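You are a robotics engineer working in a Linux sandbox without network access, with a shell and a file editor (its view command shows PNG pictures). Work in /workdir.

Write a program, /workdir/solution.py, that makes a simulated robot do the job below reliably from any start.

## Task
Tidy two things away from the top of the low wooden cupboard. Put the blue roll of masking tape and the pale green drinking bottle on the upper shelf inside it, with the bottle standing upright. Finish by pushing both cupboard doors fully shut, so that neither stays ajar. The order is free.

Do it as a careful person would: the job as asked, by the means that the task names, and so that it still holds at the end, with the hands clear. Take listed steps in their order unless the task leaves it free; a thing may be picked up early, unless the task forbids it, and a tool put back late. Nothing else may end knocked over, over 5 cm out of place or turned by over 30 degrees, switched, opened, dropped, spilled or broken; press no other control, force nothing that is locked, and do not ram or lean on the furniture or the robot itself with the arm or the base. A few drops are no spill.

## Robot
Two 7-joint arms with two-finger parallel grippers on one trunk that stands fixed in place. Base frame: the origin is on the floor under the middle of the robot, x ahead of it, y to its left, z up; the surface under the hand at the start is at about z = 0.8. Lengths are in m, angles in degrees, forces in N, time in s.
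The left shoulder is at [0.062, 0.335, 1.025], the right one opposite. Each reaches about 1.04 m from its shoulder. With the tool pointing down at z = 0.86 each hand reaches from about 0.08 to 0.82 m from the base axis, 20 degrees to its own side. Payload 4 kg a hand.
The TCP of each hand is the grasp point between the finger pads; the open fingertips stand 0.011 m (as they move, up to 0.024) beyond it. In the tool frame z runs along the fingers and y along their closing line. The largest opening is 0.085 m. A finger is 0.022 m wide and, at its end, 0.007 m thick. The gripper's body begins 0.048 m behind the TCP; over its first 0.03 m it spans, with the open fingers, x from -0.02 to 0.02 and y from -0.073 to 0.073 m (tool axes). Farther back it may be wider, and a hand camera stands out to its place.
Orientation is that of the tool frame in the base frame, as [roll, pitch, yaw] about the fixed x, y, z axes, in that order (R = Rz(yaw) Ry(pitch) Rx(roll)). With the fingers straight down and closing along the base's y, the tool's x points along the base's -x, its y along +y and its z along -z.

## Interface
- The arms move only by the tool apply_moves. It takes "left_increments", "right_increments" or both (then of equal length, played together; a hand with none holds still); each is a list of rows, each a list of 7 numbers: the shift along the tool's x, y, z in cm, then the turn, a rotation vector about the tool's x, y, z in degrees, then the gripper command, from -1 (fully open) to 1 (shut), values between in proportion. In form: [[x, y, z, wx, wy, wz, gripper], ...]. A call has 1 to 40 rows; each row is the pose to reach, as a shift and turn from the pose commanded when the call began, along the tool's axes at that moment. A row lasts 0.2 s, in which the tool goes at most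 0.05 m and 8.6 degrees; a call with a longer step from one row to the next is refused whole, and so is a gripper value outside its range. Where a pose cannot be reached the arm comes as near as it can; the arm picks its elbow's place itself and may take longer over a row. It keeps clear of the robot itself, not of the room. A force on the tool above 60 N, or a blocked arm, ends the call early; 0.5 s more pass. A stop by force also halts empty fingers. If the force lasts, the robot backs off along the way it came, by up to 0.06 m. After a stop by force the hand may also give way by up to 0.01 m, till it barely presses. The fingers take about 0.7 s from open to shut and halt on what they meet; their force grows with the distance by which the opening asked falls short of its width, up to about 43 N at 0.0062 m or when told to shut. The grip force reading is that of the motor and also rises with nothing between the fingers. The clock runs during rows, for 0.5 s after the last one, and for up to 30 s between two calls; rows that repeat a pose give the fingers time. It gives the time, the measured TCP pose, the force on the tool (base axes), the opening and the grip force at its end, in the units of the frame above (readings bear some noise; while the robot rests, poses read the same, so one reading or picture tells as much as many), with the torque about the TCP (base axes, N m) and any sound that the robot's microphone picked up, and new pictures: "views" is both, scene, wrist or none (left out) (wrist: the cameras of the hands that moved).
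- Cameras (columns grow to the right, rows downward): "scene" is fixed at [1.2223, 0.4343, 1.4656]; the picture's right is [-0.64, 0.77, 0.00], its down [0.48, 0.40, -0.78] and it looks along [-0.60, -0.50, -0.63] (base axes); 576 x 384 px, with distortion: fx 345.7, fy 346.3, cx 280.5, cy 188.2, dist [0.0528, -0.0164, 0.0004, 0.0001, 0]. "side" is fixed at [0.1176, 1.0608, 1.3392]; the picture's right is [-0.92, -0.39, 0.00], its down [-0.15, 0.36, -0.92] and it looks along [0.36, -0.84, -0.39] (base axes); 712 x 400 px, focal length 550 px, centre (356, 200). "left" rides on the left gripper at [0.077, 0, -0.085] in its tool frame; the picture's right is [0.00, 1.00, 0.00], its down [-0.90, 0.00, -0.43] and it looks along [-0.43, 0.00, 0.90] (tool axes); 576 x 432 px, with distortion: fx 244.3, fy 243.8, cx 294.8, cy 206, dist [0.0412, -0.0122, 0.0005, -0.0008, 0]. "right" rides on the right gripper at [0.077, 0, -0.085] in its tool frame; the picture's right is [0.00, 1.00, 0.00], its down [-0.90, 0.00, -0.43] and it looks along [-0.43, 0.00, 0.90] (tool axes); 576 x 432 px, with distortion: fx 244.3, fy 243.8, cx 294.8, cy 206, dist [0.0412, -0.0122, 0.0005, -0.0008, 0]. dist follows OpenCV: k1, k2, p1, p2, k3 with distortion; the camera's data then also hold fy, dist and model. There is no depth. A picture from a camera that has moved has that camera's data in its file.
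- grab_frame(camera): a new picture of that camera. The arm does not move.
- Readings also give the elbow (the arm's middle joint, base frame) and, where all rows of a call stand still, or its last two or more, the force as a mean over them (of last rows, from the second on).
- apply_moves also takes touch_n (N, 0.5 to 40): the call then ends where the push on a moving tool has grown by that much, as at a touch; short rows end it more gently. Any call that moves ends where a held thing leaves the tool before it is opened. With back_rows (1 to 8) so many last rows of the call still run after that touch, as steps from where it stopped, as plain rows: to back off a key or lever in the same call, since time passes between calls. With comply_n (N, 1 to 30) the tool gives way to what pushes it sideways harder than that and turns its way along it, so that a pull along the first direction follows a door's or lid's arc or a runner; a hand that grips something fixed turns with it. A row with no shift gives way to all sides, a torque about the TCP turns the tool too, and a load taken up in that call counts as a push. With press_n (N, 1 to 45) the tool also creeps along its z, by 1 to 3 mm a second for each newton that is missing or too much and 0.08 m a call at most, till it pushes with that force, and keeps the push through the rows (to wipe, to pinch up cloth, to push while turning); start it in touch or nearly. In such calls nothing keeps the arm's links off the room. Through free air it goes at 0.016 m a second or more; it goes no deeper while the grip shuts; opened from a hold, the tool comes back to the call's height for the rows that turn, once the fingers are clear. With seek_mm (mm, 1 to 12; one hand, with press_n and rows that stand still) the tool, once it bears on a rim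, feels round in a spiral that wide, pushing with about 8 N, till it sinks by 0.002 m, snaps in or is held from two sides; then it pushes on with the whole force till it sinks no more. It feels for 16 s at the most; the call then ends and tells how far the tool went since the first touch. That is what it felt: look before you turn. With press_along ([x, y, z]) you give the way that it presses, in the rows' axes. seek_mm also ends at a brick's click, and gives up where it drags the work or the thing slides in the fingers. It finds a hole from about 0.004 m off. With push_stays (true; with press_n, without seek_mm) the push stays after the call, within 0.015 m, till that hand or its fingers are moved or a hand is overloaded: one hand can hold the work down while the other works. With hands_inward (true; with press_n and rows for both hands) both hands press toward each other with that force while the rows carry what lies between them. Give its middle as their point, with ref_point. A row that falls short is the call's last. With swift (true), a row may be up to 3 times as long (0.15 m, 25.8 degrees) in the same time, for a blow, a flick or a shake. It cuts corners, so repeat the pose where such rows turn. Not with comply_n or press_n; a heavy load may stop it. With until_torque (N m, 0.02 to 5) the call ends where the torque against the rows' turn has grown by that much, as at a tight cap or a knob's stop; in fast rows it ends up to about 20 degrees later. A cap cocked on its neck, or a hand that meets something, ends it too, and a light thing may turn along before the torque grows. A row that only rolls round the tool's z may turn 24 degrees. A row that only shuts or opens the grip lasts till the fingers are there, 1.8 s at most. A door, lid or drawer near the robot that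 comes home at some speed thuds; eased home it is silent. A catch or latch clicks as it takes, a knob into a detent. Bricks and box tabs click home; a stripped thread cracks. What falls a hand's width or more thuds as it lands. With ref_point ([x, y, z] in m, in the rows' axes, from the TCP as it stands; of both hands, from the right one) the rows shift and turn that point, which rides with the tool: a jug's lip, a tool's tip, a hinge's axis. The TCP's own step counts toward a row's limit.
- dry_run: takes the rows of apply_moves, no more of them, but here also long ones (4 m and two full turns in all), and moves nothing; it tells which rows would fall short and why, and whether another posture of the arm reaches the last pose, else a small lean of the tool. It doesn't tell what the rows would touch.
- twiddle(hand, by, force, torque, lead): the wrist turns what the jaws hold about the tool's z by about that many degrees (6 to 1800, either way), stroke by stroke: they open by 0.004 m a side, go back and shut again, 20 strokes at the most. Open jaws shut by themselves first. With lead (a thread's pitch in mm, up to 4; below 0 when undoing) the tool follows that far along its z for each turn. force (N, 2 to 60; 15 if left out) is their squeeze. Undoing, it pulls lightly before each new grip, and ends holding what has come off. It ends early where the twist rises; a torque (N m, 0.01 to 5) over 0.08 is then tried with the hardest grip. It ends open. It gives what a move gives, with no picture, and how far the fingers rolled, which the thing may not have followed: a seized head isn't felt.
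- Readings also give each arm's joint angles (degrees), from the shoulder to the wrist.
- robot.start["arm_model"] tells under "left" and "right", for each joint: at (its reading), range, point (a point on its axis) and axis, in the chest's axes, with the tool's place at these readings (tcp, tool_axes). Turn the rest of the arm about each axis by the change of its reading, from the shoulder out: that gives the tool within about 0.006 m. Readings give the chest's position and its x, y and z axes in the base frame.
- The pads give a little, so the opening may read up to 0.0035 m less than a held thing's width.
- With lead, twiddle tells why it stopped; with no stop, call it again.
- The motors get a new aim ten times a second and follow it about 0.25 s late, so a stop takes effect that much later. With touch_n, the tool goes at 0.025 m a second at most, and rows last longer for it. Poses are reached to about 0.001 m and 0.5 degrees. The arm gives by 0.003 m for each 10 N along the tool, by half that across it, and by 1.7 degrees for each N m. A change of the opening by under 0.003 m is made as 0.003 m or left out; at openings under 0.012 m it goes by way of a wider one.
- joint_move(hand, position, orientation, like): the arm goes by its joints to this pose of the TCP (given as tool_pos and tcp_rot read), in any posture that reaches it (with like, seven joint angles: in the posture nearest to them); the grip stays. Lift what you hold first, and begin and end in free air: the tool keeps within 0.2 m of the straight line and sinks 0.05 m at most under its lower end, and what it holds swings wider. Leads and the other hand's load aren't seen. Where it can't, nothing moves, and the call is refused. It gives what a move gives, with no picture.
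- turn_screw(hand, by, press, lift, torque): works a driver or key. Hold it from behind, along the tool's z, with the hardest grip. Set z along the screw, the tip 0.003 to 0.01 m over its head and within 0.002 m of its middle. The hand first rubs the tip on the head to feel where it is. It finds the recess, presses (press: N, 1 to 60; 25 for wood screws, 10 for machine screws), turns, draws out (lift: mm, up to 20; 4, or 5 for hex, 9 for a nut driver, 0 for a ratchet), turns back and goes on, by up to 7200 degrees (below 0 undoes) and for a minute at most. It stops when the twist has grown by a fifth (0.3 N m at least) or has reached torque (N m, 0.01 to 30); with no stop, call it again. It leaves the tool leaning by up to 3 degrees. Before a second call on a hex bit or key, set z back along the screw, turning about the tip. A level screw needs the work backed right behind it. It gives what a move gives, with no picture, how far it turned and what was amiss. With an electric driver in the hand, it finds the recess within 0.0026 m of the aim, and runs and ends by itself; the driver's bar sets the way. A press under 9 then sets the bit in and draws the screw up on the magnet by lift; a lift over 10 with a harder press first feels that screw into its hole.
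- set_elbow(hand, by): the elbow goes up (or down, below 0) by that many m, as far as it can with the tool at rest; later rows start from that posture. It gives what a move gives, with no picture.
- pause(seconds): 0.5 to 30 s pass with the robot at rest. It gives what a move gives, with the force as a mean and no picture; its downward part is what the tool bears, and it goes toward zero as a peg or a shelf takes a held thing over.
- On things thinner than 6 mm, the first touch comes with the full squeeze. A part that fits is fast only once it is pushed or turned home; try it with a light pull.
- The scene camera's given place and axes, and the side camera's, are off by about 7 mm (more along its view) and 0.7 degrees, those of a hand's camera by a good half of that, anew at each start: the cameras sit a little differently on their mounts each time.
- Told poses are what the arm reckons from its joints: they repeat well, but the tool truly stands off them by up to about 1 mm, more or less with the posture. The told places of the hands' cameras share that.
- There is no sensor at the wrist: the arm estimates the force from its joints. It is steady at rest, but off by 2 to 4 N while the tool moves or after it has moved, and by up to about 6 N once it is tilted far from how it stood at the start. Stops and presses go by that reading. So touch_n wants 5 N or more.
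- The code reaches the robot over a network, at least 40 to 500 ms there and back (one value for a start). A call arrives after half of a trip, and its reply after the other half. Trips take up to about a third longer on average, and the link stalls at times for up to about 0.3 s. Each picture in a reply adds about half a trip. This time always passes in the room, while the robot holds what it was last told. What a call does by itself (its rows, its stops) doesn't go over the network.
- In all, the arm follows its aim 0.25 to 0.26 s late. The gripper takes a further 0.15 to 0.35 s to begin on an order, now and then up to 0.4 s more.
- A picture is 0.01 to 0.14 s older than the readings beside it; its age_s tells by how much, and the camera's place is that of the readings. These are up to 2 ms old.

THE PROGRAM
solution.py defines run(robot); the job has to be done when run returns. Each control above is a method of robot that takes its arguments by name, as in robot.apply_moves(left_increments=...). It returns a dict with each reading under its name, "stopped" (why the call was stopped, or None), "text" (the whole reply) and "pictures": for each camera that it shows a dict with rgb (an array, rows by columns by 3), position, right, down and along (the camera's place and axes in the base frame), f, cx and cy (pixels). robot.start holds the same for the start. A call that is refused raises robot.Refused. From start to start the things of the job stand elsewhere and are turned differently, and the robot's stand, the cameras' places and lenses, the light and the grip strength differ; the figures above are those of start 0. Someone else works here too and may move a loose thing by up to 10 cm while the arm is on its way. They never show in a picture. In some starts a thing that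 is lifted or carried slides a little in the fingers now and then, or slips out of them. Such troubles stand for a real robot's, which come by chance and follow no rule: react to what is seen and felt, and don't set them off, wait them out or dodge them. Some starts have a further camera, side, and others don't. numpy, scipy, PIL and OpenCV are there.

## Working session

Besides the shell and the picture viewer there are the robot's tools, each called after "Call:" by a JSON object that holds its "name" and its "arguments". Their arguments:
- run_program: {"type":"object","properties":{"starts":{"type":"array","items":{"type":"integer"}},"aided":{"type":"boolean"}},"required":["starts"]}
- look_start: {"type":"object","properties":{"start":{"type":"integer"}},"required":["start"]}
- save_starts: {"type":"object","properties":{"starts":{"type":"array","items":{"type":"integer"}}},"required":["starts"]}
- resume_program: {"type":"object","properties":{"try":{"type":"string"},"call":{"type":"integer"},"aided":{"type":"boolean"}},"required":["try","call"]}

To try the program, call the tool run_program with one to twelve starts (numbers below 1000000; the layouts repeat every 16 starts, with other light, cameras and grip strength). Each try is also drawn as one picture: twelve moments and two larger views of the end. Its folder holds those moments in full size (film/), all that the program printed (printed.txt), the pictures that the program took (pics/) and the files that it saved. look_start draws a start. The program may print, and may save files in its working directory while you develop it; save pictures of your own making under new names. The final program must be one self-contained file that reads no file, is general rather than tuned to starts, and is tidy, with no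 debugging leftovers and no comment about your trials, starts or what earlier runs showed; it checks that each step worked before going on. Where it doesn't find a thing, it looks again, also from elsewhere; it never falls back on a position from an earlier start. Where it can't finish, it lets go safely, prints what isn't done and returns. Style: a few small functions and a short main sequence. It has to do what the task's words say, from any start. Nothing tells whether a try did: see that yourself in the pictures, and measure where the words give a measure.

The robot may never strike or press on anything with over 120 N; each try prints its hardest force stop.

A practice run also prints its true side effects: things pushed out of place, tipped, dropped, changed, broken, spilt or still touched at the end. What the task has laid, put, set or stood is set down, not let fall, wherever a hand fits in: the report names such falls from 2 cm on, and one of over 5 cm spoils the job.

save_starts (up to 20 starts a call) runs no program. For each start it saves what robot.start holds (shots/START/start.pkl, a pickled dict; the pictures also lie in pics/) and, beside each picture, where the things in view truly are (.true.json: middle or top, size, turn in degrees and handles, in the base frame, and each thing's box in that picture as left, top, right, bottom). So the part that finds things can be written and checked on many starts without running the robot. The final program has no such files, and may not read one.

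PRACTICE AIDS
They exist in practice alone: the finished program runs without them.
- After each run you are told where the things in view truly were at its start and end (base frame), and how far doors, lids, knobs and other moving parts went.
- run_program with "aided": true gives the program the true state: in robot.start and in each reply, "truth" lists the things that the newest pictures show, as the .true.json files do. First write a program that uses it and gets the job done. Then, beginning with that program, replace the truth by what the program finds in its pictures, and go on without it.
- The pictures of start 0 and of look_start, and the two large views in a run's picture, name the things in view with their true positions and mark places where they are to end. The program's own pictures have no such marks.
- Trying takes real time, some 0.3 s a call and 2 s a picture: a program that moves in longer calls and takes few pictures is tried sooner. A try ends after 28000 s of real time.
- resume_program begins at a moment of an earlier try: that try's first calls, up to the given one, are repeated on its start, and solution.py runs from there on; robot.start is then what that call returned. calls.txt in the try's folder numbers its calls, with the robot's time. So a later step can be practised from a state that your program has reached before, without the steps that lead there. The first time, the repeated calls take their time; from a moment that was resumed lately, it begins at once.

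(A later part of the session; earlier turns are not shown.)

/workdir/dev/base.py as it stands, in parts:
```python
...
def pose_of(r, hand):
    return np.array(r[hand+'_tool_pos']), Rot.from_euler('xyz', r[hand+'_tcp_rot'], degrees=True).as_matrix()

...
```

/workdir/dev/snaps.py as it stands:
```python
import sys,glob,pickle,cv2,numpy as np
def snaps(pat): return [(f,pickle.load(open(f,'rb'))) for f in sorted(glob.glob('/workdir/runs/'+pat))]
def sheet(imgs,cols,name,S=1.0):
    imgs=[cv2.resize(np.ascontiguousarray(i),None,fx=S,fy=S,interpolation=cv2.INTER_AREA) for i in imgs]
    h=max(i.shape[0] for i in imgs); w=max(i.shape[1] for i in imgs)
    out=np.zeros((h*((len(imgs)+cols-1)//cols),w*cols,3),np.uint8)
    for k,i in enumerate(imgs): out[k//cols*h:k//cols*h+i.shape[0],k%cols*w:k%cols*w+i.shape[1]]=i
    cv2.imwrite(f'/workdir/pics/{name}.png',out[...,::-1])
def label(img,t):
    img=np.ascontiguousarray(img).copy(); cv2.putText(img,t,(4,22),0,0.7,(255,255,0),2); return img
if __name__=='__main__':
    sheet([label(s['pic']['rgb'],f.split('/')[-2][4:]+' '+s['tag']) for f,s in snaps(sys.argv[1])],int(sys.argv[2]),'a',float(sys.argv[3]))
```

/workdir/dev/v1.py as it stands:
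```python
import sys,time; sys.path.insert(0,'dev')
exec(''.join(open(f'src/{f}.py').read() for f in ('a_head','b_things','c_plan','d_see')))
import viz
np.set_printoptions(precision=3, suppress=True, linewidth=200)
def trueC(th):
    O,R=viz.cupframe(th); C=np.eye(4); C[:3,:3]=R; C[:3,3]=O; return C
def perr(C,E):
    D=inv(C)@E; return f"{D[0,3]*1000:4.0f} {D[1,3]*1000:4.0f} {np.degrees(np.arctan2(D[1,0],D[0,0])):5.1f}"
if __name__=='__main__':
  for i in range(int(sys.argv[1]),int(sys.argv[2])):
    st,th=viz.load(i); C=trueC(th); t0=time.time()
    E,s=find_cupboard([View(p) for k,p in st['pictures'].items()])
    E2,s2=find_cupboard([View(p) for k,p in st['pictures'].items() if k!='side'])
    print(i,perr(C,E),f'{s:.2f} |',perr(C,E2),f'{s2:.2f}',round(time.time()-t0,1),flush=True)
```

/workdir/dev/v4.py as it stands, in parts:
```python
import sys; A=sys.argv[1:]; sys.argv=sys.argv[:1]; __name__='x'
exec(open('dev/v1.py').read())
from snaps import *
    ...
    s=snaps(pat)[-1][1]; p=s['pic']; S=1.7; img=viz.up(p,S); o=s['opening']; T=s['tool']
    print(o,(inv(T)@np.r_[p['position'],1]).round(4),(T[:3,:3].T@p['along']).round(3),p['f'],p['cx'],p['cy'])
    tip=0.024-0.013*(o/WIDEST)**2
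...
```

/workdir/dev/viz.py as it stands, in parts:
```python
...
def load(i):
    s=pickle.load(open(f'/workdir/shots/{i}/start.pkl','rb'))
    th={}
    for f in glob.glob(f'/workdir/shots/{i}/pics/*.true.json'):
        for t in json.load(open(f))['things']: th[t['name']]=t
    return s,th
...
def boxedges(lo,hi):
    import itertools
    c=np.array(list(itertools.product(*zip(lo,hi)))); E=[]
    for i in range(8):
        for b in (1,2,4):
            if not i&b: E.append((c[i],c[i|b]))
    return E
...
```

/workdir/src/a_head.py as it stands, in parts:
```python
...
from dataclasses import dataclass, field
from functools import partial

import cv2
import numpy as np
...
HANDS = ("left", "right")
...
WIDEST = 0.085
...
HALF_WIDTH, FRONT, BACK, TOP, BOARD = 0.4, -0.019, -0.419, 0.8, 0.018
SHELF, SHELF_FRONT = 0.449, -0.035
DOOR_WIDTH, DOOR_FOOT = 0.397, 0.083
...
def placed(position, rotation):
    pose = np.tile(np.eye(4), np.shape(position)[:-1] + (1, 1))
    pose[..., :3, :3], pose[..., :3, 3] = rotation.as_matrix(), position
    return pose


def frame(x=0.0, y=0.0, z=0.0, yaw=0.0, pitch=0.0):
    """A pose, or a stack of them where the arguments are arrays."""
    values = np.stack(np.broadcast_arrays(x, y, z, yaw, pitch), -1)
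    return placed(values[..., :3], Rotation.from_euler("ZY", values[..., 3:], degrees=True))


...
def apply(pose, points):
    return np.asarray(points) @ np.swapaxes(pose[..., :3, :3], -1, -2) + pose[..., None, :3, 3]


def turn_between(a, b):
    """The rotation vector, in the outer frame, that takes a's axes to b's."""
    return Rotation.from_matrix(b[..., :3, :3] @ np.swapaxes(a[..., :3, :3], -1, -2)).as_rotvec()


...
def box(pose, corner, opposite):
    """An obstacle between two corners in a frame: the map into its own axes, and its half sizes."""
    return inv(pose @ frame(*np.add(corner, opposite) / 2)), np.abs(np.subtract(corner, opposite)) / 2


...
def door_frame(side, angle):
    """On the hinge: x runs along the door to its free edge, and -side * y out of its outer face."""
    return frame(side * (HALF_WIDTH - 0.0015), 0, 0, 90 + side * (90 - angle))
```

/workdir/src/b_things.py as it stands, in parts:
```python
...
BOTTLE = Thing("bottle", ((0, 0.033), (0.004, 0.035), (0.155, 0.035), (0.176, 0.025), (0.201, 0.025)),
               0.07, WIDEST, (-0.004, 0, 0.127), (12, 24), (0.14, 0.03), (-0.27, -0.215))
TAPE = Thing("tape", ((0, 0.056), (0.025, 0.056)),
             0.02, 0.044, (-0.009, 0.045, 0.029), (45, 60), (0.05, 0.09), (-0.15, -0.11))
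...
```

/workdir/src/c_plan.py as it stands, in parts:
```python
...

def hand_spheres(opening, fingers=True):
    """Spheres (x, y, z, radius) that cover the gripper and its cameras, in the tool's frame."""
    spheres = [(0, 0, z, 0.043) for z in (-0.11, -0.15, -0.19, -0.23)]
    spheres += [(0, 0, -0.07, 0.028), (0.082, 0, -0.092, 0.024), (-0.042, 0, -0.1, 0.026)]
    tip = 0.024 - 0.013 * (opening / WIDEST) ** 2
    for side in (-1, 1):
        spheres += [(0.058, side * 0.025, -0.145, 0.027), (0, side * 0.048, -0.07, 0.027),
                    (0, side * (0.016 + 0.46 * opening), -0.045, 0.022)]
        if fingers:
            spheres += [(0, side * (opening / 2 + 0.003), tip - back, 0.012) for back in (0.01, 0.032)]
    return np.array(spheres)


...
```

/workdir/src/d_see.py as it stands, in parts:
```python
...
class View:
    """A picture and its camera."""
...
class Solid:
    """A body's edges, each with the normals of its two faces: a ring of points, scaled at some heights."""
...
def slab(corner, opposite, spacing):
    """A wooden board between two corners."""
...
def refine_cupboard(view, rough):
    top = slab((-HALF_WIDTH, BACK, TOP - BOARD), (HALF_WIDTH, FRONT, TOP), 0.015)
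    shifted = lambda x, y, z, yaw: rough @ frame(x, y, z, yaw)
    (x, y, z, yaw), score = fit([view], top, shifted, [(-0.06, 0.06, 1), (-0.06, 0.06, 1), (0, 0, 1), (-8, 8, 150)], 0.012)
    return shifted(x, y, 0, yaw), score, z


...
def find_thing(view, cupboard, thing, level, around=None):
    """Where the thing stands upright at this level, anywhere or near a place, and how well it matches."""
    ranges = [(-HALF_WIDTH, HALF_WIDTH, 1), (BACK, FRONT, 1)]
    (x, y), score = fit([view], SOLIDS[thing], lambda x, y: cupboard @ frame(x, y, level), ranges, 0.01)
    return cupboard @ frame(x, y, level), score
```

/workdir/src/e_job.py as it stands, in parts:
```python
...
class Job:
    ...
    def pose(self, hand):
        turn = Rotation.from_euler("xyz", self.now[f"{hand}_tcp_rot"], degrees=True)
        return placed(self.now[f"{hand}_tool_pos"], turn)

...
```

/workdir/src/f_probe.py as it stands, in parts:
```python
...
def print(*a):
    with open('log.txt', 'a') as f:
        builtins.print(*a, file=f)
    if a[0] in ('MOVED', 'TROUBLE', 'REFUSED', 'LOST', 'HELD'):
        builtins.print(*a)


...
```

View /workdir/pics/a.png

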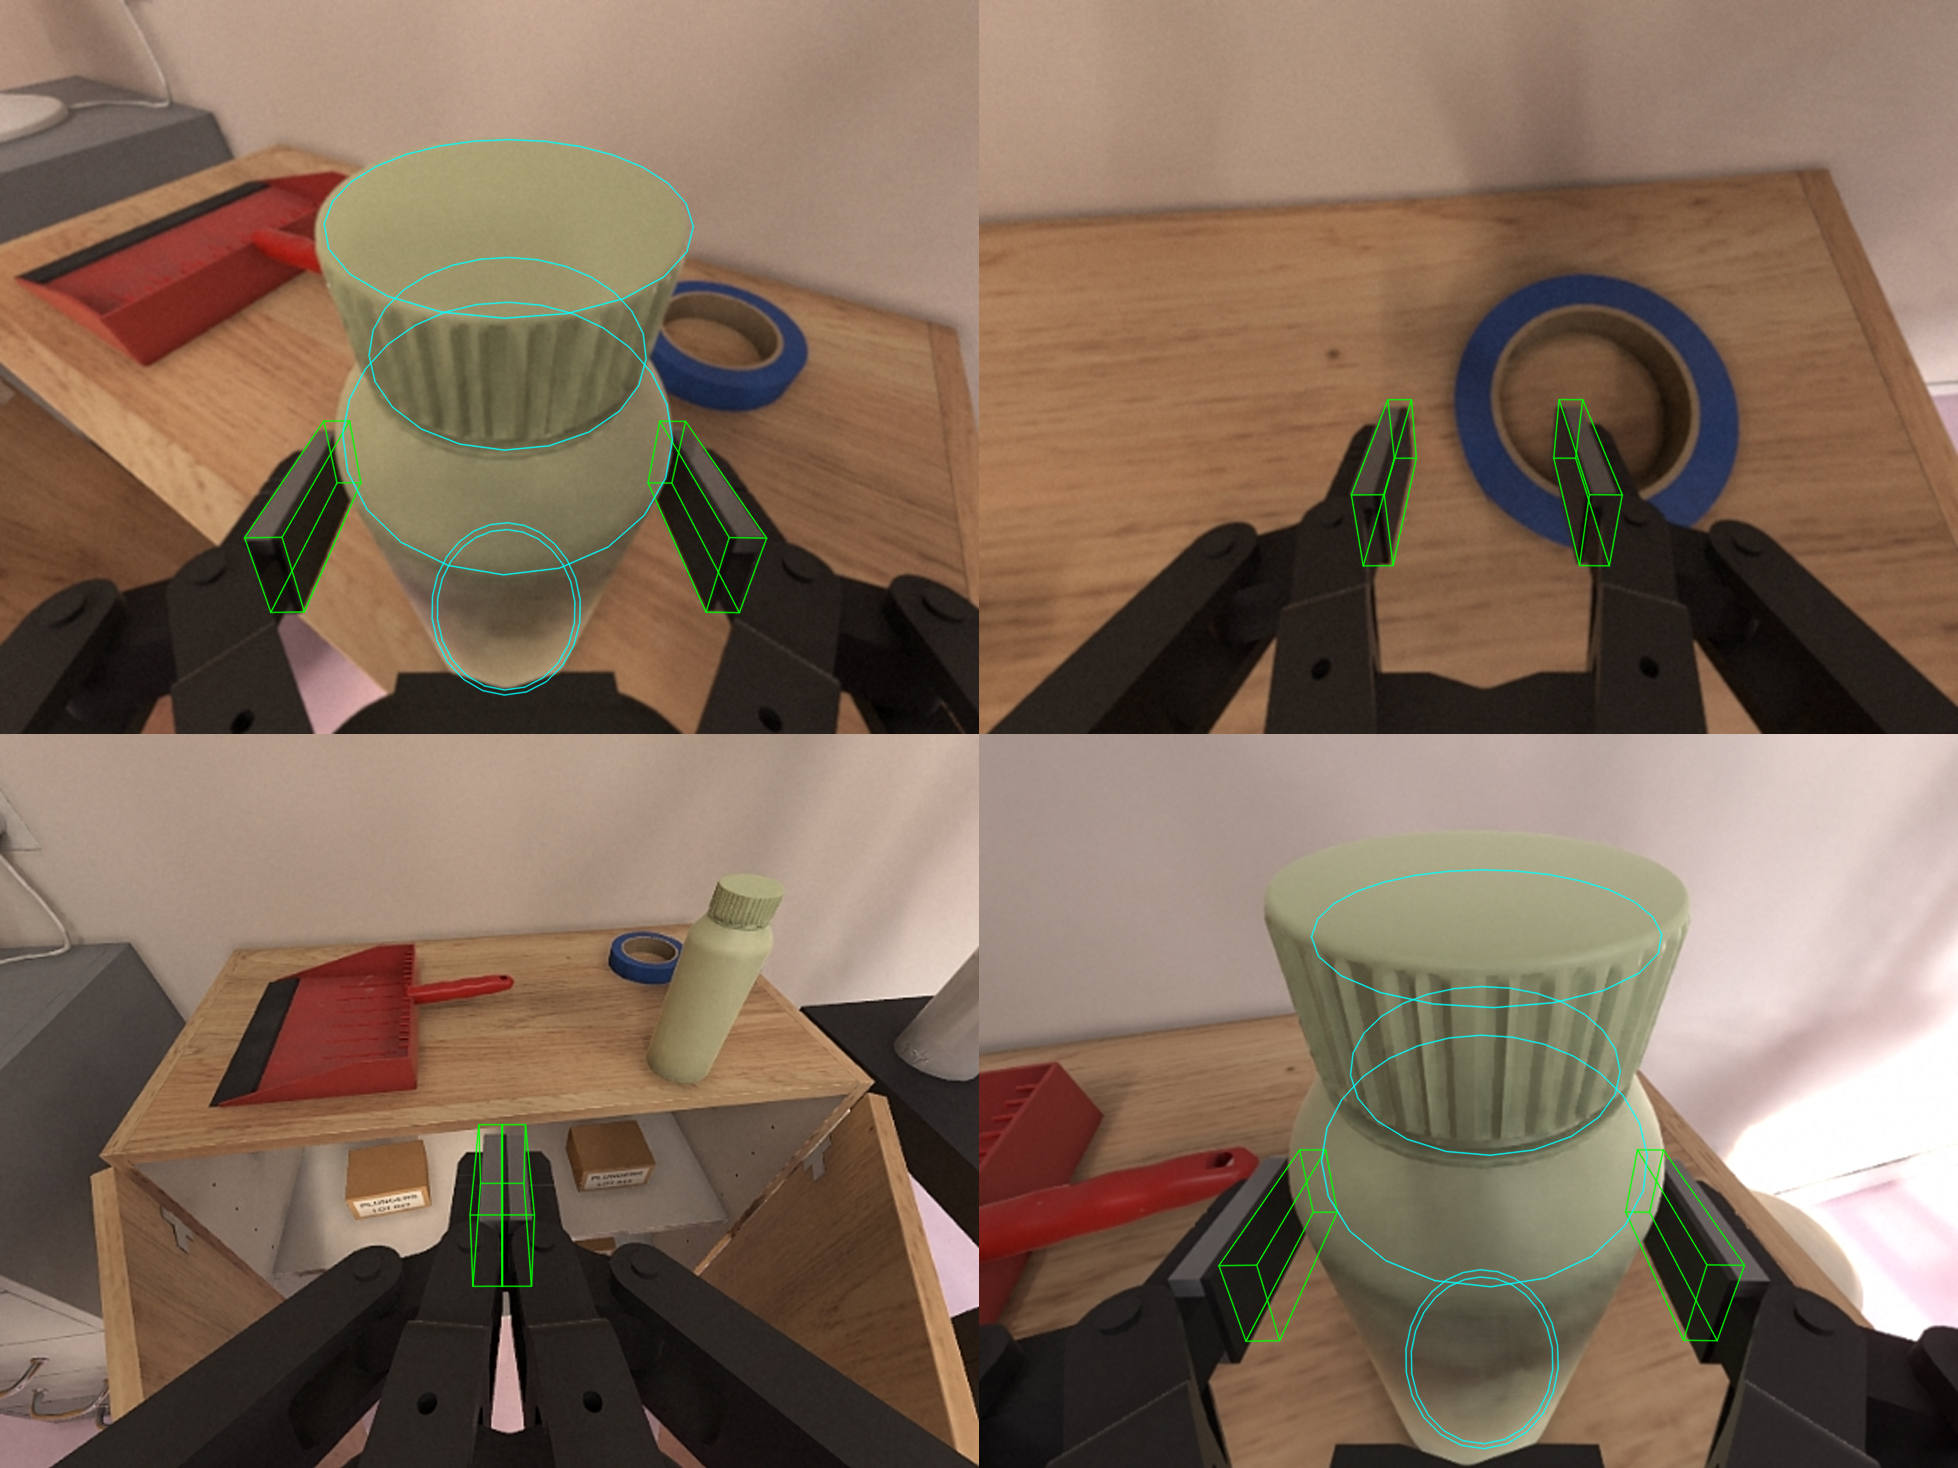

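```bash
cd /workdir; cat > dev/v5.py <<'E'
import sys; A=sys.argv[1:]; sys.argv=sys.argv[:1]; __name__='x'
exec(open('dev/v1.py').read())
from snaps import *
import glob
DARK=(-.1,-.1,-.1)
def pads(o,th,tip=0.011):
    S=[slab((-.011,sd*o/2,tip-.036),(.011,sd*(o/2+th),tip),0.002) for sd in (-1,1)]
    ring=lambda sd:np.array([(x,sd*o/2+y) for x,y in [(-.011,-th/2),(.011,-th/2),(.011,th/2),(-.011,th/2)]])
    out=[]
    for sd in (-1,1):
        (x0,y0),(x1,y1)=np.sort([(-.011,sd*o/2),(.011,sd*(o/2+th))],0)
        c=np.array([(x0,y0),(x1,y0),(x1,y1),(x0,y1),(x0,y0)])
        ring=np.vstack([np.linspace(a,b,int(norm(b-a)/.002)+1,endpoint=False) for a,b in zip(c,c[1:])])
        out.append(Solid(DARK,ring,[(z,1) for z in np.linspace(tip-.03,tip,11)]))
    a,b=out; a.points=np.vstack([a.points,b.points]); a.normals=np.hstack([a.normals,b.normals]); return a
def calib(views,T,th):
    (x,y,z),sc=fit(views,pads(WIDEST,th),lambda x,y,z:T@frame(x,y,z),[(-.02,.02,1),(-.014,.014,1),(-.024,.024,1)],0.002,0.0002)
    return -np.array([x,y,z]),sc
if True:
  for d in sorted(glob.glob('runs/'+A[0])):
    out=[d[5:]]; i=int(d.split('start')[1]); st,_=viz.load(i)
    for tag in ('start','above','ready','out'):
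        L=snaps(f'{d[5:]}/snap_*_bottle_{tag.replace("start","above")}.pkl')
        if not L: continue
        s=L[-1][1]; p,T=s['pic'],s['tool']; h=s['hand']
        if tag=='start': p=st['pictures'][h]; T=placed(st[h+'_tool_pos'],Rotation.from_euler('xyz',st[h+'_tcp_rot'],degrees=True))
        T=T.copy(); T[:3,3]=p['position']-T[:3,:3]@[.077,0,-.085]
        e,sc=calib([View(p)],T,float(A[1])); out.append('| %5.1f %5.1f %5.1f %.2f'%(*e*1000,sc))
    if len(out)>2: print(*out,flush=True)
E
export OMP_NUM_THREADS=1; (python3 dev/v5.py '01[23]_*' 0.0002 > /tmp/a.txt & python3 dev/v5.py '01[23]_*' 0.007 > /tmp/b.txt; wait); cat /tmp/a.txt; echo; cat /tmp/b.txt
```

```text
012_start1 |  -2.4  -0.5   5.1 0.61 |  -2.1  -0.2   5.1 0.60 |  -2.2  -0.4   5.1 0.60 |  -1.4  -0.1  -1.6 0.64
012_start2 |  -0.1   2.4   6.2 0.59 |   0.2   2.5  -1.8 0.58 |   0.9   2.2  -1.0 0.61 |   0.4   1.9  -3.4 0.53
012_start3 |  -8.2   1.9  11.2 0.61 |  -8.6   1.8  18.9 0.62 |  -8.2   2.0  10.9 0.60 |  -8.4   1.9  18.6 0.61
012_start4 |  -5.9  -0.1  16.1 0.63 |  -6.1  -0.4  16.1 0.63 |  -6.2  -0.2   7.9 0.61 |  -5.6  -0.4   7.4 0.62
012_start5 |  -5.5   2.4   8.6 0.62 |  -5.4   2.5   0.4 0.60 |  -5.5   2.5   0.2 0.61 |  -5.6   2.5   8.8 0.59
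012_start54 |  -3.0  -4.2   1.4 0.57 |  -2.6  -4.5  -6.9 0.59 |  -2.9  -4.4   1.2 0.62 |  -2.9  -4.4   0.9 0.59
012_start57 |  -1.4   0.2   7.6 0.62 |  -1.9   0.1   6.9 0.60 |  -1.9   0.1   7.1 0.59 |  -1.8  -0.0  14.4 0.62
012_start7 |  -1.4   3.2   4.1 0.62 |  -2.2   3.5  11.1 0.62 |  -2.1   3.4  11.2 0.61
013_start11 |  -2.9  -4.0  16.1 0.62 |  -3.0  -3.5  15.9 0.64 |  -2.9  -3.6  15.9 0.62 |  -2.8  -3.6   8.1 0.57
013_start13 |  -0.4  -0.0   0.4 0.56 |   0.6  -0.4  -6.8 0.62 |   0.9  -0.0  -6.5 0.62 |   0.6  -0.1  -6.8 0.58
013_start14 |  -3.6  -0.0   7.8 0.57 |   0.1   1.9   4.5 0.44 |  -3.2   0.1   7.8 0.61 |  -3.9  -0.0  15.2 0.67
013_start15 |  -1.0  -2.5  12.4 0.63 |  -0.2  -2.6   5.0 0.62 |  -1.0  -2.4  12.5 0.64 |  -0.8  -2.4  11.8 0.62
013_start16 |  -1.1  -0.5  11.2 0.57 |  -0.5  -0.6   4.4 0.62 |  -0.5  -0.5   4.4 0.62 |  -0.9  -0.6   2.5 0.57
013_start17 |  -1.1  -2.5   0.2 0.63 |  -0.9  -2.2  -0.1 0.61 |  -1.6  -2.4  -1.2 0.62 |  -1.9  -2.2   6.9 0.59
013_start18 |  -1.2  -4.6   5.2 0.58 |  -0.9  -4.5  -3.2 0.59 |  -0.4  -4.6  -2.1 0.62 |  -0.2  -4.8  -2.8 0.57
013_start8 |  -4.4  -4.1  -0.9 0.61 |  -5.4  -4.6   6.4 0.63 |  -5.4  -4.5   6.4 0.64 |  -5.1  -4.6   6.0 0.63

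012_start1 |   7.1  -0.5  -4.2 0.51 |   7.4  -0.4  -4.1 0.53 |   7.2  -0.4  -4.1 0.52 |   7.1  -0.4  -4.2 0.55
012_start2 |   9.6   2.9  -3.0 0.57 |   6.9   4.6   0.1 0.43 |   9.6   2.4  -2.6 0.46 |  10.0   2.2  -3.8 0.50
012_start3 |  -0.2   2.0  11.6 0.49 |  -0.1   1.8  11.9 0.53 |  -0.1   2.1  11.8 0.55 |  -0.0   2.1  11.4 0.50
012_start4 |   2.5  -0.0   8.5 0.55 |   2.6  -0.5   8.2 0.51 |  -7.0  -0.2   8.1 0.53 |   0.6  -2.6  10.4 0.48
012_start5 |   3.2   2.6   0.1 0.53 |   3.2   2.8  -0.0 0.50 |   3.2   2.9  -0.0 0.53 |   3.5   2.8   0.1 0.49
012_start54 |   6.1  -4.9  -8.8 0.49 |   6.0  -5.1  -8.9 0.50 |   6.2  -4.9  -8.9 0.50 |   6.0  -5.0  -9.2 0.50
012_start57 |   7.2   0.2   7.1 0.51 |   7.2  -0.1   7.1 0.54 |   7.2  -0.0   7.2 0.50 |   7.6  -0.0   6.4 0.50
012_start7 |   7.1   3.6   2.8 0.54 |   6.9   4.0   2.5 0.54 |   7.5   3.9   2.8 0.54
013_start11 |   6.4  -4.5   8.0 0.51 |   6.5  -4.0   8.1 0.50 |   6.5  -4.2   8.2 0.51 |   6.2  -4.1   8.2 0.48
013_start13 |   9.6  -0.0  -9.5 0.49 |   9.1  -0.4  -9.4 0.54 |   9.6  -0.1  -9.2 0.56 |   9.5  -0.1  -9.4 0.54
013_start14 |   5.0  -0.0   8.1 0.60 |   2.6   1.9   3.9 0.45 |   2.9   1.8  10.9 0.48 |   5.1  -0.0   7.8 0.59
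013_start15 |   8.5  -2.8   4.2 0.56 |   8.5  -3.0   4.2 0.57 |   8.6  -2.8   4.2 0.55 |   8.5  -2.6   3.5 0.59
013_start16 |   8.4  -0.5   2.8 0.52 |   8.5  -0.9   2.6 0.54 |   8.5  -0.8   2.8 0.54 |   8.6  -0.6   2.1 0.50
013_start17 |   7.2  -2.8  -1.8 0.53 |   7.6  -2.6  -2.0 0.51 |   7.9  -2.6  -1.9 0.50 |   7.9  -2.6  -2.2 0.55
013_start18 |   8.2  -5.2  -4.1 0.52 |   8.5  -5.1  -4.0 0.47 |   8.4  -5.2  -3.9 0.50 |   8.4  -5.4  -4.8 0.53
013_start8 |   3.5  -4.6  -2.9 0.56 |   3.9  -5.2  -2.5 0.55 |   3.9  -5.0  -2.6 0.56 |   4.5  -5.1  -3.0 0.55
```

```bash
cd /workdir; cat > dev/v6.py <<'E'
import sys; sys.path.insert(0,'dev')
from snaps import *
import viz
imgs=[]
for pat in ('013_start16/snap_*bottle_above*','012_start3/snap_*bottle_above*','013_start13/snap_*bottle_above*'):
    s=snaps(pat)[-1][1]; rgb=s['pic']['rgb'][220:432,0:330]
    imgs.append(cv2.resize((255*(rgb/255.)**0.5).astype(np.uint8),None,fx=2.8,fy=2.8,interpolation=cv2.INTER_CUBIC))
st,_=viz.load(3); rgb=st['pictures']['left']['rgb'][220:432,0:330]; imgs.append(cv2.resize((255*(rgb/255.)**0.5).astype(np.uint8),None,fx=2.8,fy=2.8,interpolation=cv2.INTER_CUBIC))
sheet(imgs,2,'a')
E
python3 dev/v6.py
```

```text
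(no output)
```

View /workdir/pics/a.png

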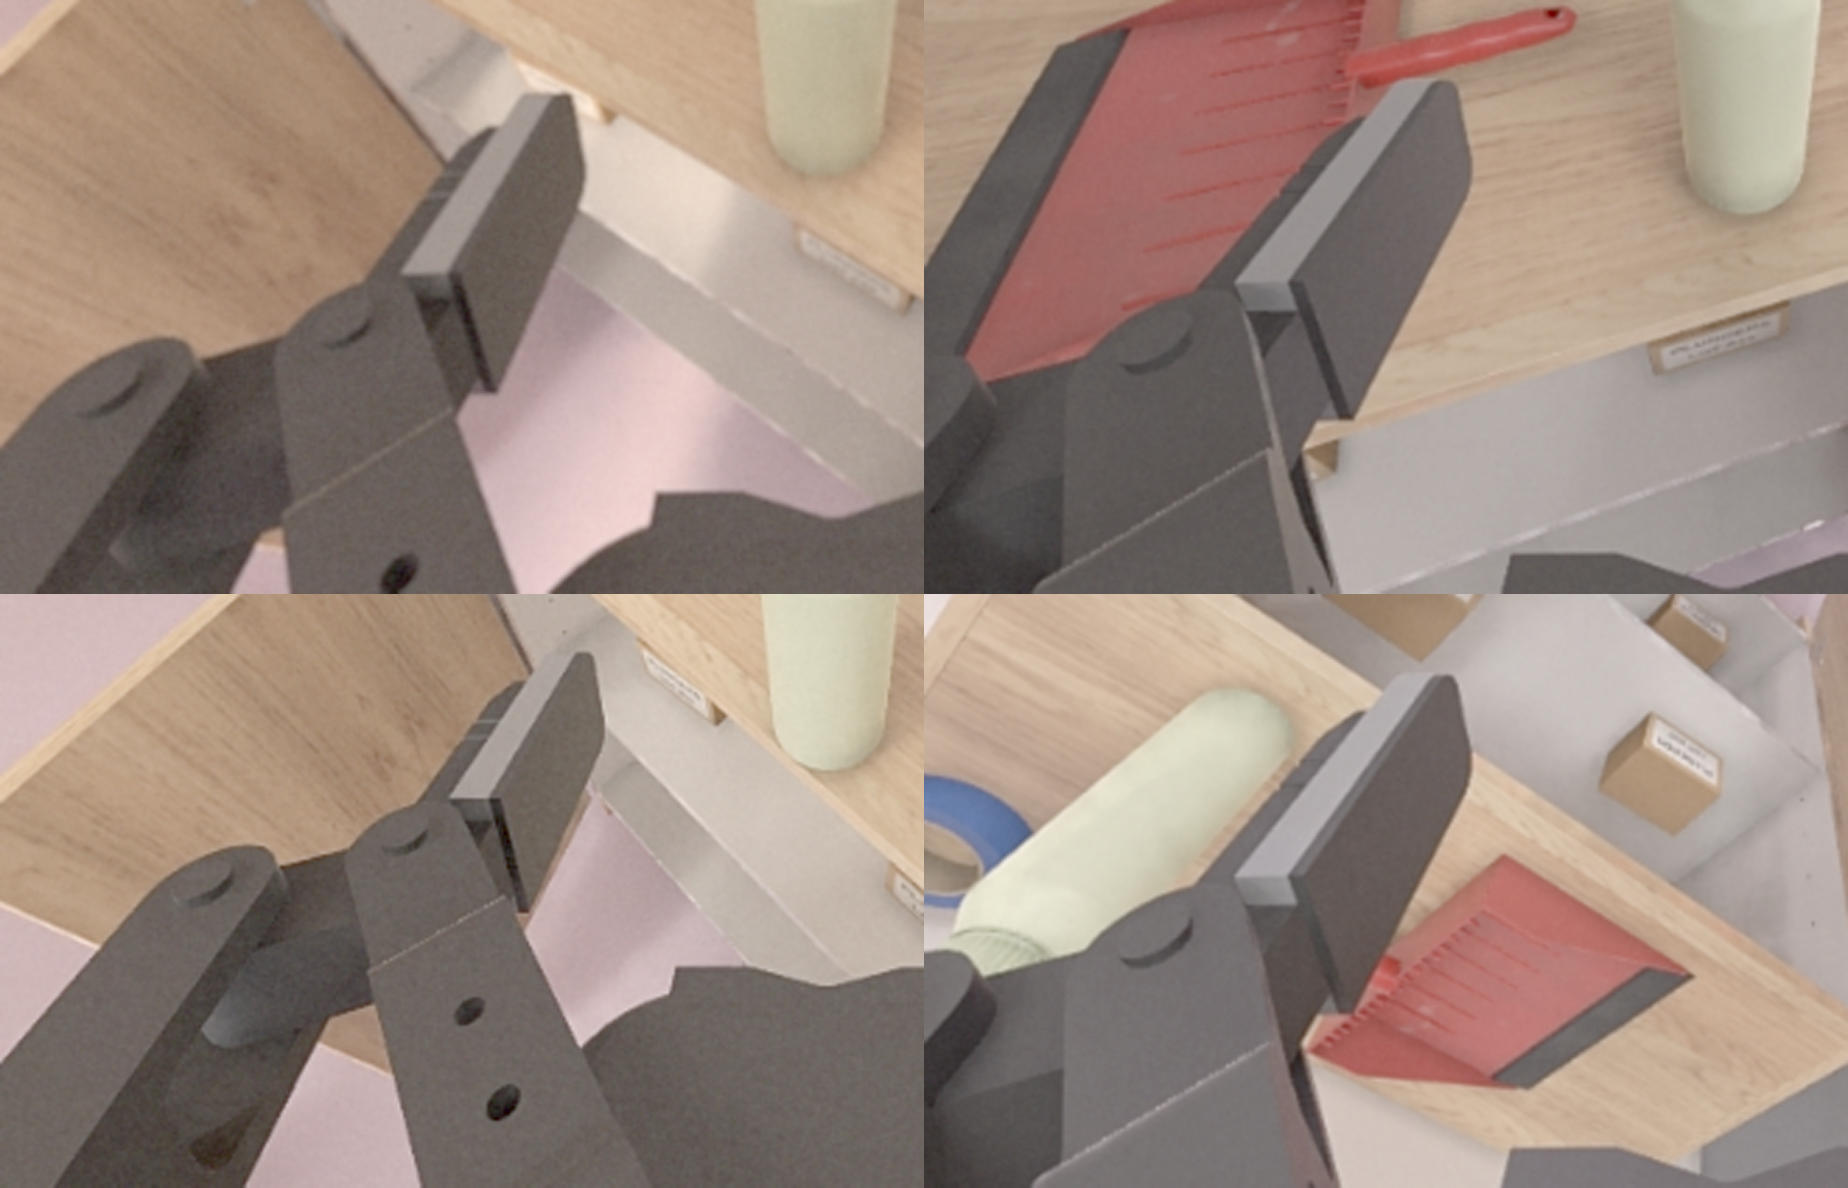

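```bash
cd /workdir; sed -i 's/np.linspace(tip-.03,tip,11)/np.linspace(tip-.0375,tip,11)/' dev/v5.py; cat >> dev/v5.py <<'E'
E
sed -i 's/^if True:/if A[0]!="-":/' dev/v5.py
cat > dev/v7.py <<'E'
import sys; B=sys.argv[1:]; sys.argv=['x','-']
exec(open('dev/v5.py').read())
for d in sorted(glob.glob('runs/'+B[0]))[int(B[1])::2]:
    i=int(d.split('start')[1]); st,_=viz.load(i); E={}
    for h in HANDS:
        p=st['pictures'][h]; T=placed(st[h+'_tool_pos'],Rotation.from_euler('xyz',st[h+'_tcp_rot'],degrees=True))
        E[h],sc=calib([View(p)],T,.0005)
    def view(s):
        v=View(s['pic']); v.eye=v.eye+s['tool'][:3,:3]@E[s['hand']]; return v
    s=snaps(f'{d[5:]}/snap_001*')[0][1]; C=s['cupboard']; F,sc,z=refine_cupboard(view(s),C)
    out=[d[9:].ljust(7),perr(C,F),f'z{z*1000:3.0f}']
    for th,n in ((BOTTLE,'green drinking bottle'),(TAPE,'masking tape')):
      out.append('||')
      for tag in ('above','ready','near','grasp'):
        L=snaps(f'{d[5:]}/snap_*_{th.name}_{tag}.pkl')
        if not L: continue
        s=L[-1][1]
        P,sc=find_thing(view(s),s['cupboard'],th,TOP)
        e=(P[:2,3]-s['truth'][n]['centre'][:2])*1000
        y=s['tool'][:2,1]; out.append(f"| {e@[-y[1],y[0]]:4.1f} {e@y:4.1f}")
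    print(*out,(E[s['hand']]*1000).round(1),flush=True)
E
export OMP_NUM_THREADS=1; mkdir -p /tmp/old; mv runs/013_start{7,9,10,12} /tmp/old/; (python3 dev/v7.py '01[23]_*' 0 > /tmp/a.txt & python3 dev/v7.py '01[23]_*' 1 > /tmp/b.txt; wait); cat /tmp/a.txt /tmp/b.txt
```

```text
start1     4   -9  -0.3 z -3 || |  1.9 -2.6 |  0.4 -2.2 |  1.0 -1.8 | -1.1 -1.7 || | -0.2 -3.0 | -0.8 -2.6 | -1.4 -2.2 | -1.2 -2.5 [-1.9 -0.9 -3.8]
start3    12    8  -2.7 z -6 || | -3.4 -2.0 | -3.7 -1.0 | -4.2 -0.5 |  0.1 -1.4 || | -2.6 -3.5 | -3.0 -1.7 | -2.7 -1.8 | -2.6 -2.5 [-8.1  1.1 10.1]
start5    -3   -8   0.6 z  1 || | -0.5  2.1 | -1.5  1.4 | -1.1  1.2 | -1.3  0.8 || |  0.2  3.3 | -1.3  2.2 | -1.6  2.2 | -1.3  2.2 [-6.   2.6  1. ]
start57   -1  -13   0.6 z -6 || | -2.4  0.4 | -0.4  0.7 | -0.2  0.1 |  1.3 -0.2 || | -1.1  0.1 | -0.8  0.2 | -0.6 -0.4 | -0.3 -0.3 [-1.1  0.4  6.6]
start11   -6   -0  -0.5 z -9 || | -3.1 -1.4 | -3.4 -1.3 | -0.1 -1.4 | -0.5 -2.6 || | -3.1 -0.5 | -2.3 -1.5 | -2.1 -1.8 | -1.5 -2.1 [-2.1 -4.4  7.4]
start14   -0  -14  -0.2 z -8 || |  1.4 -4.1 |  1.6 -3.4 |  0.9 -2.9 |  0.8 -1.3 || |  1.5 -4.8 |  0.2 -3.6 |  0.0 -2.9 |  0.1 -2.6 [-2.6 -0.8  7.8]
start16    4   -9   0.5 z  3 || |  2.8 -2.2 |  2.2 -1.8 |  2.2 -1.8 |  3.0 -1.3 || |  1.9 -2.2 |  1.2 -2.8 |  2.2 -2.2 |  0.9 -2.5 [ 0.2 -0.8  3.5]
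start18    6  -12   0.3 z -7 || |  3.6  0.3 |  2.9  0.8 |  3.1  1.2 |  2.2  1.3 || |  3.1  0.2 |  2.1  0.4 |  2.2  0.7 |  1.9  0.7 [-0.9 -3.6 -2.4]
start2     0   -3   1.2 z  0 || |  0.7 -1.5 |  2.9 -1.1 |  2.3 -1.6 |  4.3 -0.7 || |  0.6 -2.1 |  0.3 -2.0 |  0.4 -1.7 |  0.6 -2.1 [ 1.9  2.2 -1.4]
start4    -8  -13   0.6 z -6 || |  0.8  1.0 |  0.8  1.0 |  0.3  1.5 |  0.9  2.2 || |  0.9 -0.4 |  0.8  0.0 |  1.6  0.3 |  1.2  0.8 [-4.8  0.4  7.5]
start54   -6  -20   0.2 z -8 || |  3.7 -0.7 |  2.9 -0.4 |  2.8 -1.0 |  1.4 -0.9 || |  3.3 -0.0 |  1.4 -0.5 |  1.1  0.1 |  0.7 -0.4 [-1.  -4.4 -6.5]
start7     6  -21   0.6 z-11 || | -0.6 -3.0 | -0.5 -1.9 |  0.3 -1.3 |  0.7 -0.4 || [-1.2  3.6  2.4]
start13    1   -1   0.4 z -4 || |  2.6  1.8 |  2.4  2.0 |  2.2  1.8 |  3.3  1.9 || |  0.3  1.2 |  0.3  1.7 |  0.3  1.2 |  0.3  1.7 [-0.   1.1 -7.4]
start15    0   -8   0.6 z -2 || |  2.4 -0.1 |  1.9 -1.1 |  1.6 -0.6 |  2.3 -0.5 || |  0.1 -0.0 | -0.1  0.2 |  0.1  0.4 |  0.1  0.4 [-0.  -2.5  4.5]
start17    2  -11  -0.2 z -6 || | -0.7 -3.8 | -1.0 -3.5 | -0.8 -3.2 |  1.0 -2.5 || |  0.5 -3.3 | -1.2 -2.6 | -0.5 -2.5 | -0.5 -2.5 [-1.5 -3.1 -1.2]
start8   -11  -16   0.9 z -4 || |  0.2  1.4 | -1.0 -0.1 | -0.4 -0.1 | -2.2 -0.8 || | -0.2 -1.2 | -0.3 -0.9 | -0.7 -1.5 | -1.0 -1.6 [-4.9 -4.6 -2.6]
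```

```bash
cd /workdir; cat > src/d_see.py <<'E'

# ---------------------------------------------------------------- seeing

# Hues, as weights on the logarithms of red, green and blue; their steps don't change with the light.
WOODEN, GREEN, BLUE, RED, DARK = (0.5, 0.5, -1), (-1, 2, -1), (-0.3, 0, 0.3), (1, -1, 0), (-0.1, -0.1, -0.1)
FULL_STEP = 0.15


class View:
    """A picture and its camera."""

    def __init__(self, picture, shift=0):
        self.logs = np.log(cv2.GaussianBlur(np.float32(picture["rgb"]), (0, 0), 0.8) + 8)
        self.eye = np.array(picture["position"]) + shift
        self.axes = np.array([picture["right"], picture["down"], picture["along"]])
        self.focal = np.array([picture["f"], picture.get("fy", picture["f"])])
        self.centre = np.array([picture["cx"], picture["cy"]])
        self.dist = picture.get("dist", np.zeros(5))

    def pixels(self, points):
        x, y, z = self.axes @ (points - self.eye).T
        x, y = np.array([x, y]) / np.maximum(z, np.hypot(x, y) / 1.8)
        (k1, k2, p1, p2, k3), r2 = self.dist, x * x + y * y
        bulge = 1 + r2 * (k1 + r2 * (k2 + r2 * k3)) + 2 * (p1 * y + p2 * x)
        return np.column_stack([x * bulge + p2 * r2, y * bulge + p1 * r2]) * self.focal + self.centre

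    def hue(self, weights, points):
        """The hue where the points show; nan for those that are hidden or outside the picture."""
        return map_coordinates(self.logs @ np.float32(weights), self.pixels(points).T[::-1], order=1, cval=np.nan)

    def hide_fingers(self, pose, opening):
        half, tip = opening / 2, fingertip(opening) + 0.001
        parts = (grid((-0.012, 0.012), (half - 0.001, half + 0.009), (tip, tip - 0.04)),
                 grid([0.012], (half, half + 0.016), (tip - 0.008, tip - 0.045)),
                 [(0.021, half + 0.03, tip - 0.048), (0.021, half, tip - 0.04), (0.02, 0.035 + half, -0.066),
                  (0.02, 0, -0.075), (0.02, half, -0.04)],
                 grid([0.022], (0, 0.035), (-0.05, -0.075)))
        for part, side in product(parts, (-1, 1)):
            corners = self.pixels(apply(pose, np.multiply(part, (1, side, 1))))
            cv2.fillConvexPoly(self.logs, cv2.convexHull(np.int32(corners.round())), (np.nan,) * 3)


class Solid:
    """A body of one hue, given by its edges: for each, its middle and the normals of its two faces."""

    def __init__(self, hue, *parts):
        self.hue = hue
        self.points, *normals = np.hstack(parts)
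        self.normals = np.array(normals)

    def match(self, view, poses, reach):
        """For each pose, how well the outline lies on a step in hue, from -1 to 1."""
        eyes = apply(inv(poses), [view.eye])[:, 0]
        facing = eyes @ self.normals.swapaxes(1, 2) - (self.normals * self.points).sum(2)[:, None]
        which, edge = np.nonzero(facing[0] * facing[1] < 0)
        out = (np.abs(facing[::-1, which, edge, None]) * self.normals[:, edge]).sum(0)
        out *= (np.maximum(reach, 2 * norm(eyes, axis=1) / view.focal[0])[which] / norm(out, axis=1))[:, None]
        ends = apply(poses[which], self.points[edge, None] + out[:, None] * [[-1], [1]])
        inner, outer = view.hue(self.hue, ends.reshape(-1, 3)).reshape(-1, 2).T
        steps = np.tanh((inner - outer) / FULL_STEP)
        counts = np.bincount(which, np.where(np.isnan(steps), 0.3, 1), len(poses))
        return np.bincount(which, np.nan_to_num(steps), len(poses)) / np.maximum(counts, 1)


def edges(ring, outline):
    """The edges of a body whose cross section is a ring of points, scaled at each (height, scale)."""
    middle, levels = np.mean(ring, 0), [(outline[0][0], 0), *outline, (outline[-1][0], 0)]
    mesh = np.array([[(*(middle + (point - middle) * scale), z) for point in ring] for z, scale in levels])
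    onward = np.roll(mesh, -1, 1)
    faces = np.cross(onward[1:] - mesh[:-1], mesh[1:] - onward[:-1])
    faces /= norm(faces, axis=2, keepdims=True)
    rims = [(mesh + onward)[1:-1] / 2, faces[:-1], faces[1:]]
    seams = [(mesh[:-1] + mesh[1:]) / 2, faces, np.roll(faces, 1, 1)]
    both = np.hstack([rims, seams]).reshape(3, -1, 3)
    return both[:, norm(both[1] - both[2], axis=1) > 0.01]


def box_edges(corner, opposite, spacing, layers=1):
    (x0, y0, z0), (x1, y1, z1) = np.sort([corner, opposite], 0)
    corners = np.array([(x0, y0), (x1, y0), (x1, y1), (x0, y1), (x0, y0)])
    ring = np.vstack([np.linspace(a, b, int(norm(b - a) / spacing) + 1, endpoint=False)
                      for a, b in zip(corners, corners[1:])])
    return edges(ring, [(z, 1) for z in np.linspace(z0, z1, layers + 1)])


def round_edges(thing):
    heights, radii = np.transpose(thing.outline)
    levels, angles = np.union1d(heights, np.arange(0.02, thing.height - 0.05, 0.015)), np.radians(range(0, 360, 15))
    return edges(np.column_stack([np.cos(angles), np.sin(angles)]), list(zip(levels, np.interp(levels, heights, radii))))


SOLIDS = {BOTTLE: Solid(GREEN, round_edges(BOTTLE)), TAPE: Solid(BLUE, round_edges(TAPE))}
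DEGREES_PER_M = 150  # a turn that moves a far corner about as much as a shift does


def fit(views, solid, pose_of, ranges, step, finest=0.0004):
    """The values whose pose matches best, and that match; ranges hold (low, high, units per m)."""
    units = np.array(ranges)[:, 2]
    values = grid(*(np.arange(low, high + step * unit, step * unit) for low, high, unit in ranges))
    while True:
        scores = np.hstack([sum(solid.match(view, pose_of(*part.T), step) for view in views)
                            for part in np.array_split(values, len(values) // 2000 + 1)])
        best = values[np.argsort(-scores)[:20]]
        if step < finest:
            return best[0], scores.max()
        step /= 2
        values = best[:, None] + step * units * grid(*[(-1, 0, 1)] * len(units))
        values = np.unique(values.reshape(-1, len(units)).round(6), axis=0)


def camera_error(picture, pose):
    """How far a hand's camera sits off its told place, in the tool's axes, as its open pads show."""
    tip = fingertip(WIDEST)
    pads = Solid(DARK, *(box_edges((-0.011, side * WIDEST / 2, tip - 0.0375),
                                   (0.011, side * (WIDEST / 2 + 0.0005), tip), 0.002, 10) for side in (-1, 1)))
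    return fit([View(picture)], pads, lambda x, y, z: pose @ frame(-x, -y, -z),
               [(-0.018, 0.018, 1), (-0.012, 0.012, 1), (-0.024, 0.024, 1)], 0.002, 0.0002)


def find_cupboard(views):
    """The cupboard's rough pose, wherever it stands before the robot; its front is on the robot's side."""
    half = (FRONT - BACK) / 2
    top = Solid(WOODEN, box_edges((-HALF_WIDTH, -half, TOP - BOARD), (HALF_WIDTH, half, TOP), 0.09))
    (x, y, yaw), score = fit(views, top, lambda x, y, yaw: frame(x, y, 0, yaw),
                             [(0.3, 1.1, 1), (-0.8, 0.8, 1), (0, 175, DEGREES_PER_M)], 0.04, 0.006)
    poses = frame(x, y, 0, yaw + np.array([0, 180])) @ frame(y=half - FRONT)
    return poses[np.argmax(inv(poses)[:, 1, 3])], score


def refine_cupboard(views, rough):
    top = Solid(WOODEN, box_edges((-HALF_WIDTH, BACK, TOP - BOARD), (HALF_WIDTH, FRONT, TOP), 0.015))
    (x, y, yaw), score = fit(views, top, lambda x, y, yaw: rough @ frame(x, y, 0, yaw),
                             [(-0.06, 0.06, 1), (-0.06, 0.06, 1), (-8, 8, DEGREES_PER_M)], 0.012)
    return rough @ frame(x, y, 0, yaw), score / len(views)


def door_angle(view, cupboard, side):
    """The angle at which a door's outline shows best; a shut door has none against the cupboard."""
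    door = Solid(WOODEN, box_edges((0, 0, DOOR_FOOT), (DOOR_WIDTH, side * BOARD, TOP - 0.002), 0.01))
    (angle,), score = fit([view], door, lambda angle: cupboard @ door_frame(side, angle),
                          [(0, 110, DEGREES_PER_M)], 0.008)
    return angle, score


def find_thing(view, cupboard, thing, level):
    """Where the thing stands upright at this level of the cupboard, and how well it matches."""
    (x, y), score = fit([view], SOLIDS[thing], lambda x, y: cupboard @ frame(x, y, level),
                        [(-HALF_WIDTH, HALF_WIDTH, 1), (BACK, FRONT, 1)], 0.01)
    return cupboard @ frame(x, y, level), score


def find_clutter(view, cupboard, hue, excess, level, height, low, high):
    """Boxes, strip by strip, round what stands out in hue from a surface between two corners."""
    xs, ys = (np.arange(a, b, 0.005) for a, b in zip(low, high))
    hues = view.hue(hue, apply(cupboard, grid(xs, ys, [level + 0.6 * height]))).reshape(len(xs), len(ys))
    marked = cv2.morphologyEx(np.uint8(hues > np.nanmedian(hues) + excess), cv2.MORPH_OPEN, np.ones((3, 3)))
    count, labels = cv2.connectedComponents(marked)
    boxes = []
    for label in range(1, count):
        rows, columns = np.nonzero(labels == label)
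        if len(rows) > 60:
            for strip in np.array_split(np.column_stack([xs[rows], ys[columns]]), 1)[:1]:
                parts = (strip[:, 0] - strip[0, 0]) // 0.1
                boxes += [box(cupboard, (*strip[parts == k].min(0), level), (*strip[parts == k].max(0), level + height))
                          for k in np.unique(parts)]
    return boxes
E
python3 - <<'E'
s=open('/workdir/src/a_head.py').read()
s=s.replace("from functools import partial\n","from functools import partial\nfrom itertools import product\n")
s=s.replace('''def turn_between''','''def grid(*axes):
    return np.stack(np.meshgrid(*axes, indexing="ij"), -1).reshape(-1, len(axes))


def turn_between''')
open('/workdir/src/a_head.py','w').write(s)
s=open('/workdir/src/c_plan.py').read()
s=s.replace('''def hand_spheres''','''def fingertip(opening):
    """How far the fingers' ends stand beyond the TCP."""
    return 0.024 - 0.013 * (opening / WIDEST) ** 2


def hand_spheres''',1).replace("    tip = 0.024 - 0.013 * (opening / WIDEST) ** 2\n    for side","    for side").replace("tip - back, 0.012)","fingertip(opening) - back, 0.012)")
open('/workdir/src/c_plan.py','w').write(s)
E
cat > dev/v8.py <<'E'
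import sys; A=sys.argv[1:]; sys.argv=sys.argv[:1]; __name__='x'
exec(open('dev/v1.py').read())
from snaps import *
import os,pickle
CAL=pickle.load(open('/tmp/cal.pkl','rb')) if os.path.exists('/tmp/cal.pkl') else {}
def cal(i,h):
    if (i,h) not in CAL:
        st,_=viz.load(i); T=placed(st[h+'_tool_pos'],Rotation.from_euler('xyz',st[h+'_tcp_rot'],degrees=True))
        CAL[i,h]=camera_error(st['pictures'][h],T); pickle.dump(CAL,open('/tmp/cal.pkl','wb'))
    return CAL[i,h][0]
def view(f,s):
    i=int(f.split('start')[1].split('/')[0]); v=View(s['pic'],s['tool'][:3,:3]@cal(i,s['hand'])); v.hide_fingers(s['tool'],s['opening']); return v
def masked(v,s):
    img=s['pic']['rgb'].copy(); m=np.isnan(v.logs[...,0]); img[m]=img[m]//2+np.uint8([0,60,100]); return img
def drawbox(img,v,b,S=1,col=(0,255,0)):
    into,half=b
    for a,c in viz.boxedges(-half,half):
        p=v.pixels(apply(inv(into),np.linspace(a,c,8)))*S; cv2.polylines(img,[np.int32(p.round())],False,col,1)
if A and A[0]=='over':
  rng=np.random.default_rng(1); imgs=[]
  for f,s in snaps(A[1]):
    C=s['cupboard']; v=view(f,s)
    E,sc=refine_cupboard([v],C@frame(*rng.uniform(-.04,.04,2),0,rng.uniform(-4,4)))
    out=[f.split('/')[-2],s['tag'],perr(C,E),f'{sc:.2f} |']
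    for side in (-1,1): out.append('%5.1f %.2f'%door_angle(v,E,side))
    print(*out)
    img=masked(v,s)
    for b in find_clutter(v,E,RED,0.3,TOP,0.065,(-.4,BACK),(.4,FRONT))+find_clutter(v,E,WOODEN,0.2,SHELF,0.08,(-.37,-.25),(.37,-.04)): drawbox(img,v,b)
    imgs.append(label(img,out[0][4:]))
  sheet(imgs[-12:],4,'a',.85)
E
export OMP_NUM_THREADS=1; python3 dev/v8.py over '01[23]_*/snap_001*'; python3 -c "
import pickle; print({k:round(v[1],2) for k,v in pickle.load(open('/tmp/cal.pkl','rb')).items()})"
```

```text
012_start1 overview    7   -7  -0.4 0.81 |  56.5 0.36  48.3 0.19
012_start2 overview    3   -3  -0.7 0.82 |  56.5 0.47  56.1 0.42
012_start3 overview    9    7  -1.3 0.68 |  23.5 0.08  51.5 0.38
012_start4 overview   -4    0  -0.6 0.72 |   3.6 0.19  54.7 0.28
012_start5 overview   -4   -9   0.6 0.80 |  57.6 0.44  55.2 0.27
012_start54 overview  -12   -7  -0.2 0.69 |  52.4 0.16  61.7 0.20
012_start57 overview   -4   -5  -0.1 0.75 |   5.7 0.17  67.9 0.41
012_start7 overview    7   -1  -0.5 0.68 |   4.7 0.18  54.7 0.30
013_start11 overview   -3    7  -0.5 0.65 |  60.1 0.47  56.9 0.69
013_start13 overview    2    7  -0.3 0.83 |  59.8 0.67  59.3 0.64
013_start14 overview   -3   -8  -0.0 0.75 |  61.0 0.49  62.2 0.64
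013_start15 overview    0   -7   0.6 0.81 |  60.6 0.70  59.1 0.61
013_start16 overview    2  -11   0.5 0.79 |  57.7 0.63  60.5 0.55
013_start17 overview   12   -5  -0.5 0.71 |  64.5 0.44  60.5 0.64
013_start18 overview    9   -6   0.2 0.85 |  62.5 0.51  59.8 0.68
013_start8 overview   -8  -12   0.9 0.78 |  57.1 0.51  60.4 0.60
{(1, 'left'): np.float64(0.78), (2, 'left'): np.float64(0.79), (3, 'left'): np.float64(0.77), (4, 'left'): np.float64(0.83), (5, 'left'): np.float64(0.82), (54, 'left'): np.float64(0.78), (57, 'left'): np.float64(0.82), (7, 'left'): np.float64(0.82), (11, 'left'): np.float64(0.8), (13, 'left'): np.float64(0.8), (14, 'left'): np.float64(0.8), (15, 'left'): np.float64(0.77), (16, 'left'): np.float64(0.86), (17, 'left'): np.float64(0.8), (18, 'left'): np.float64(0.78), (8, 'left'): np.float64(0.81)}
```

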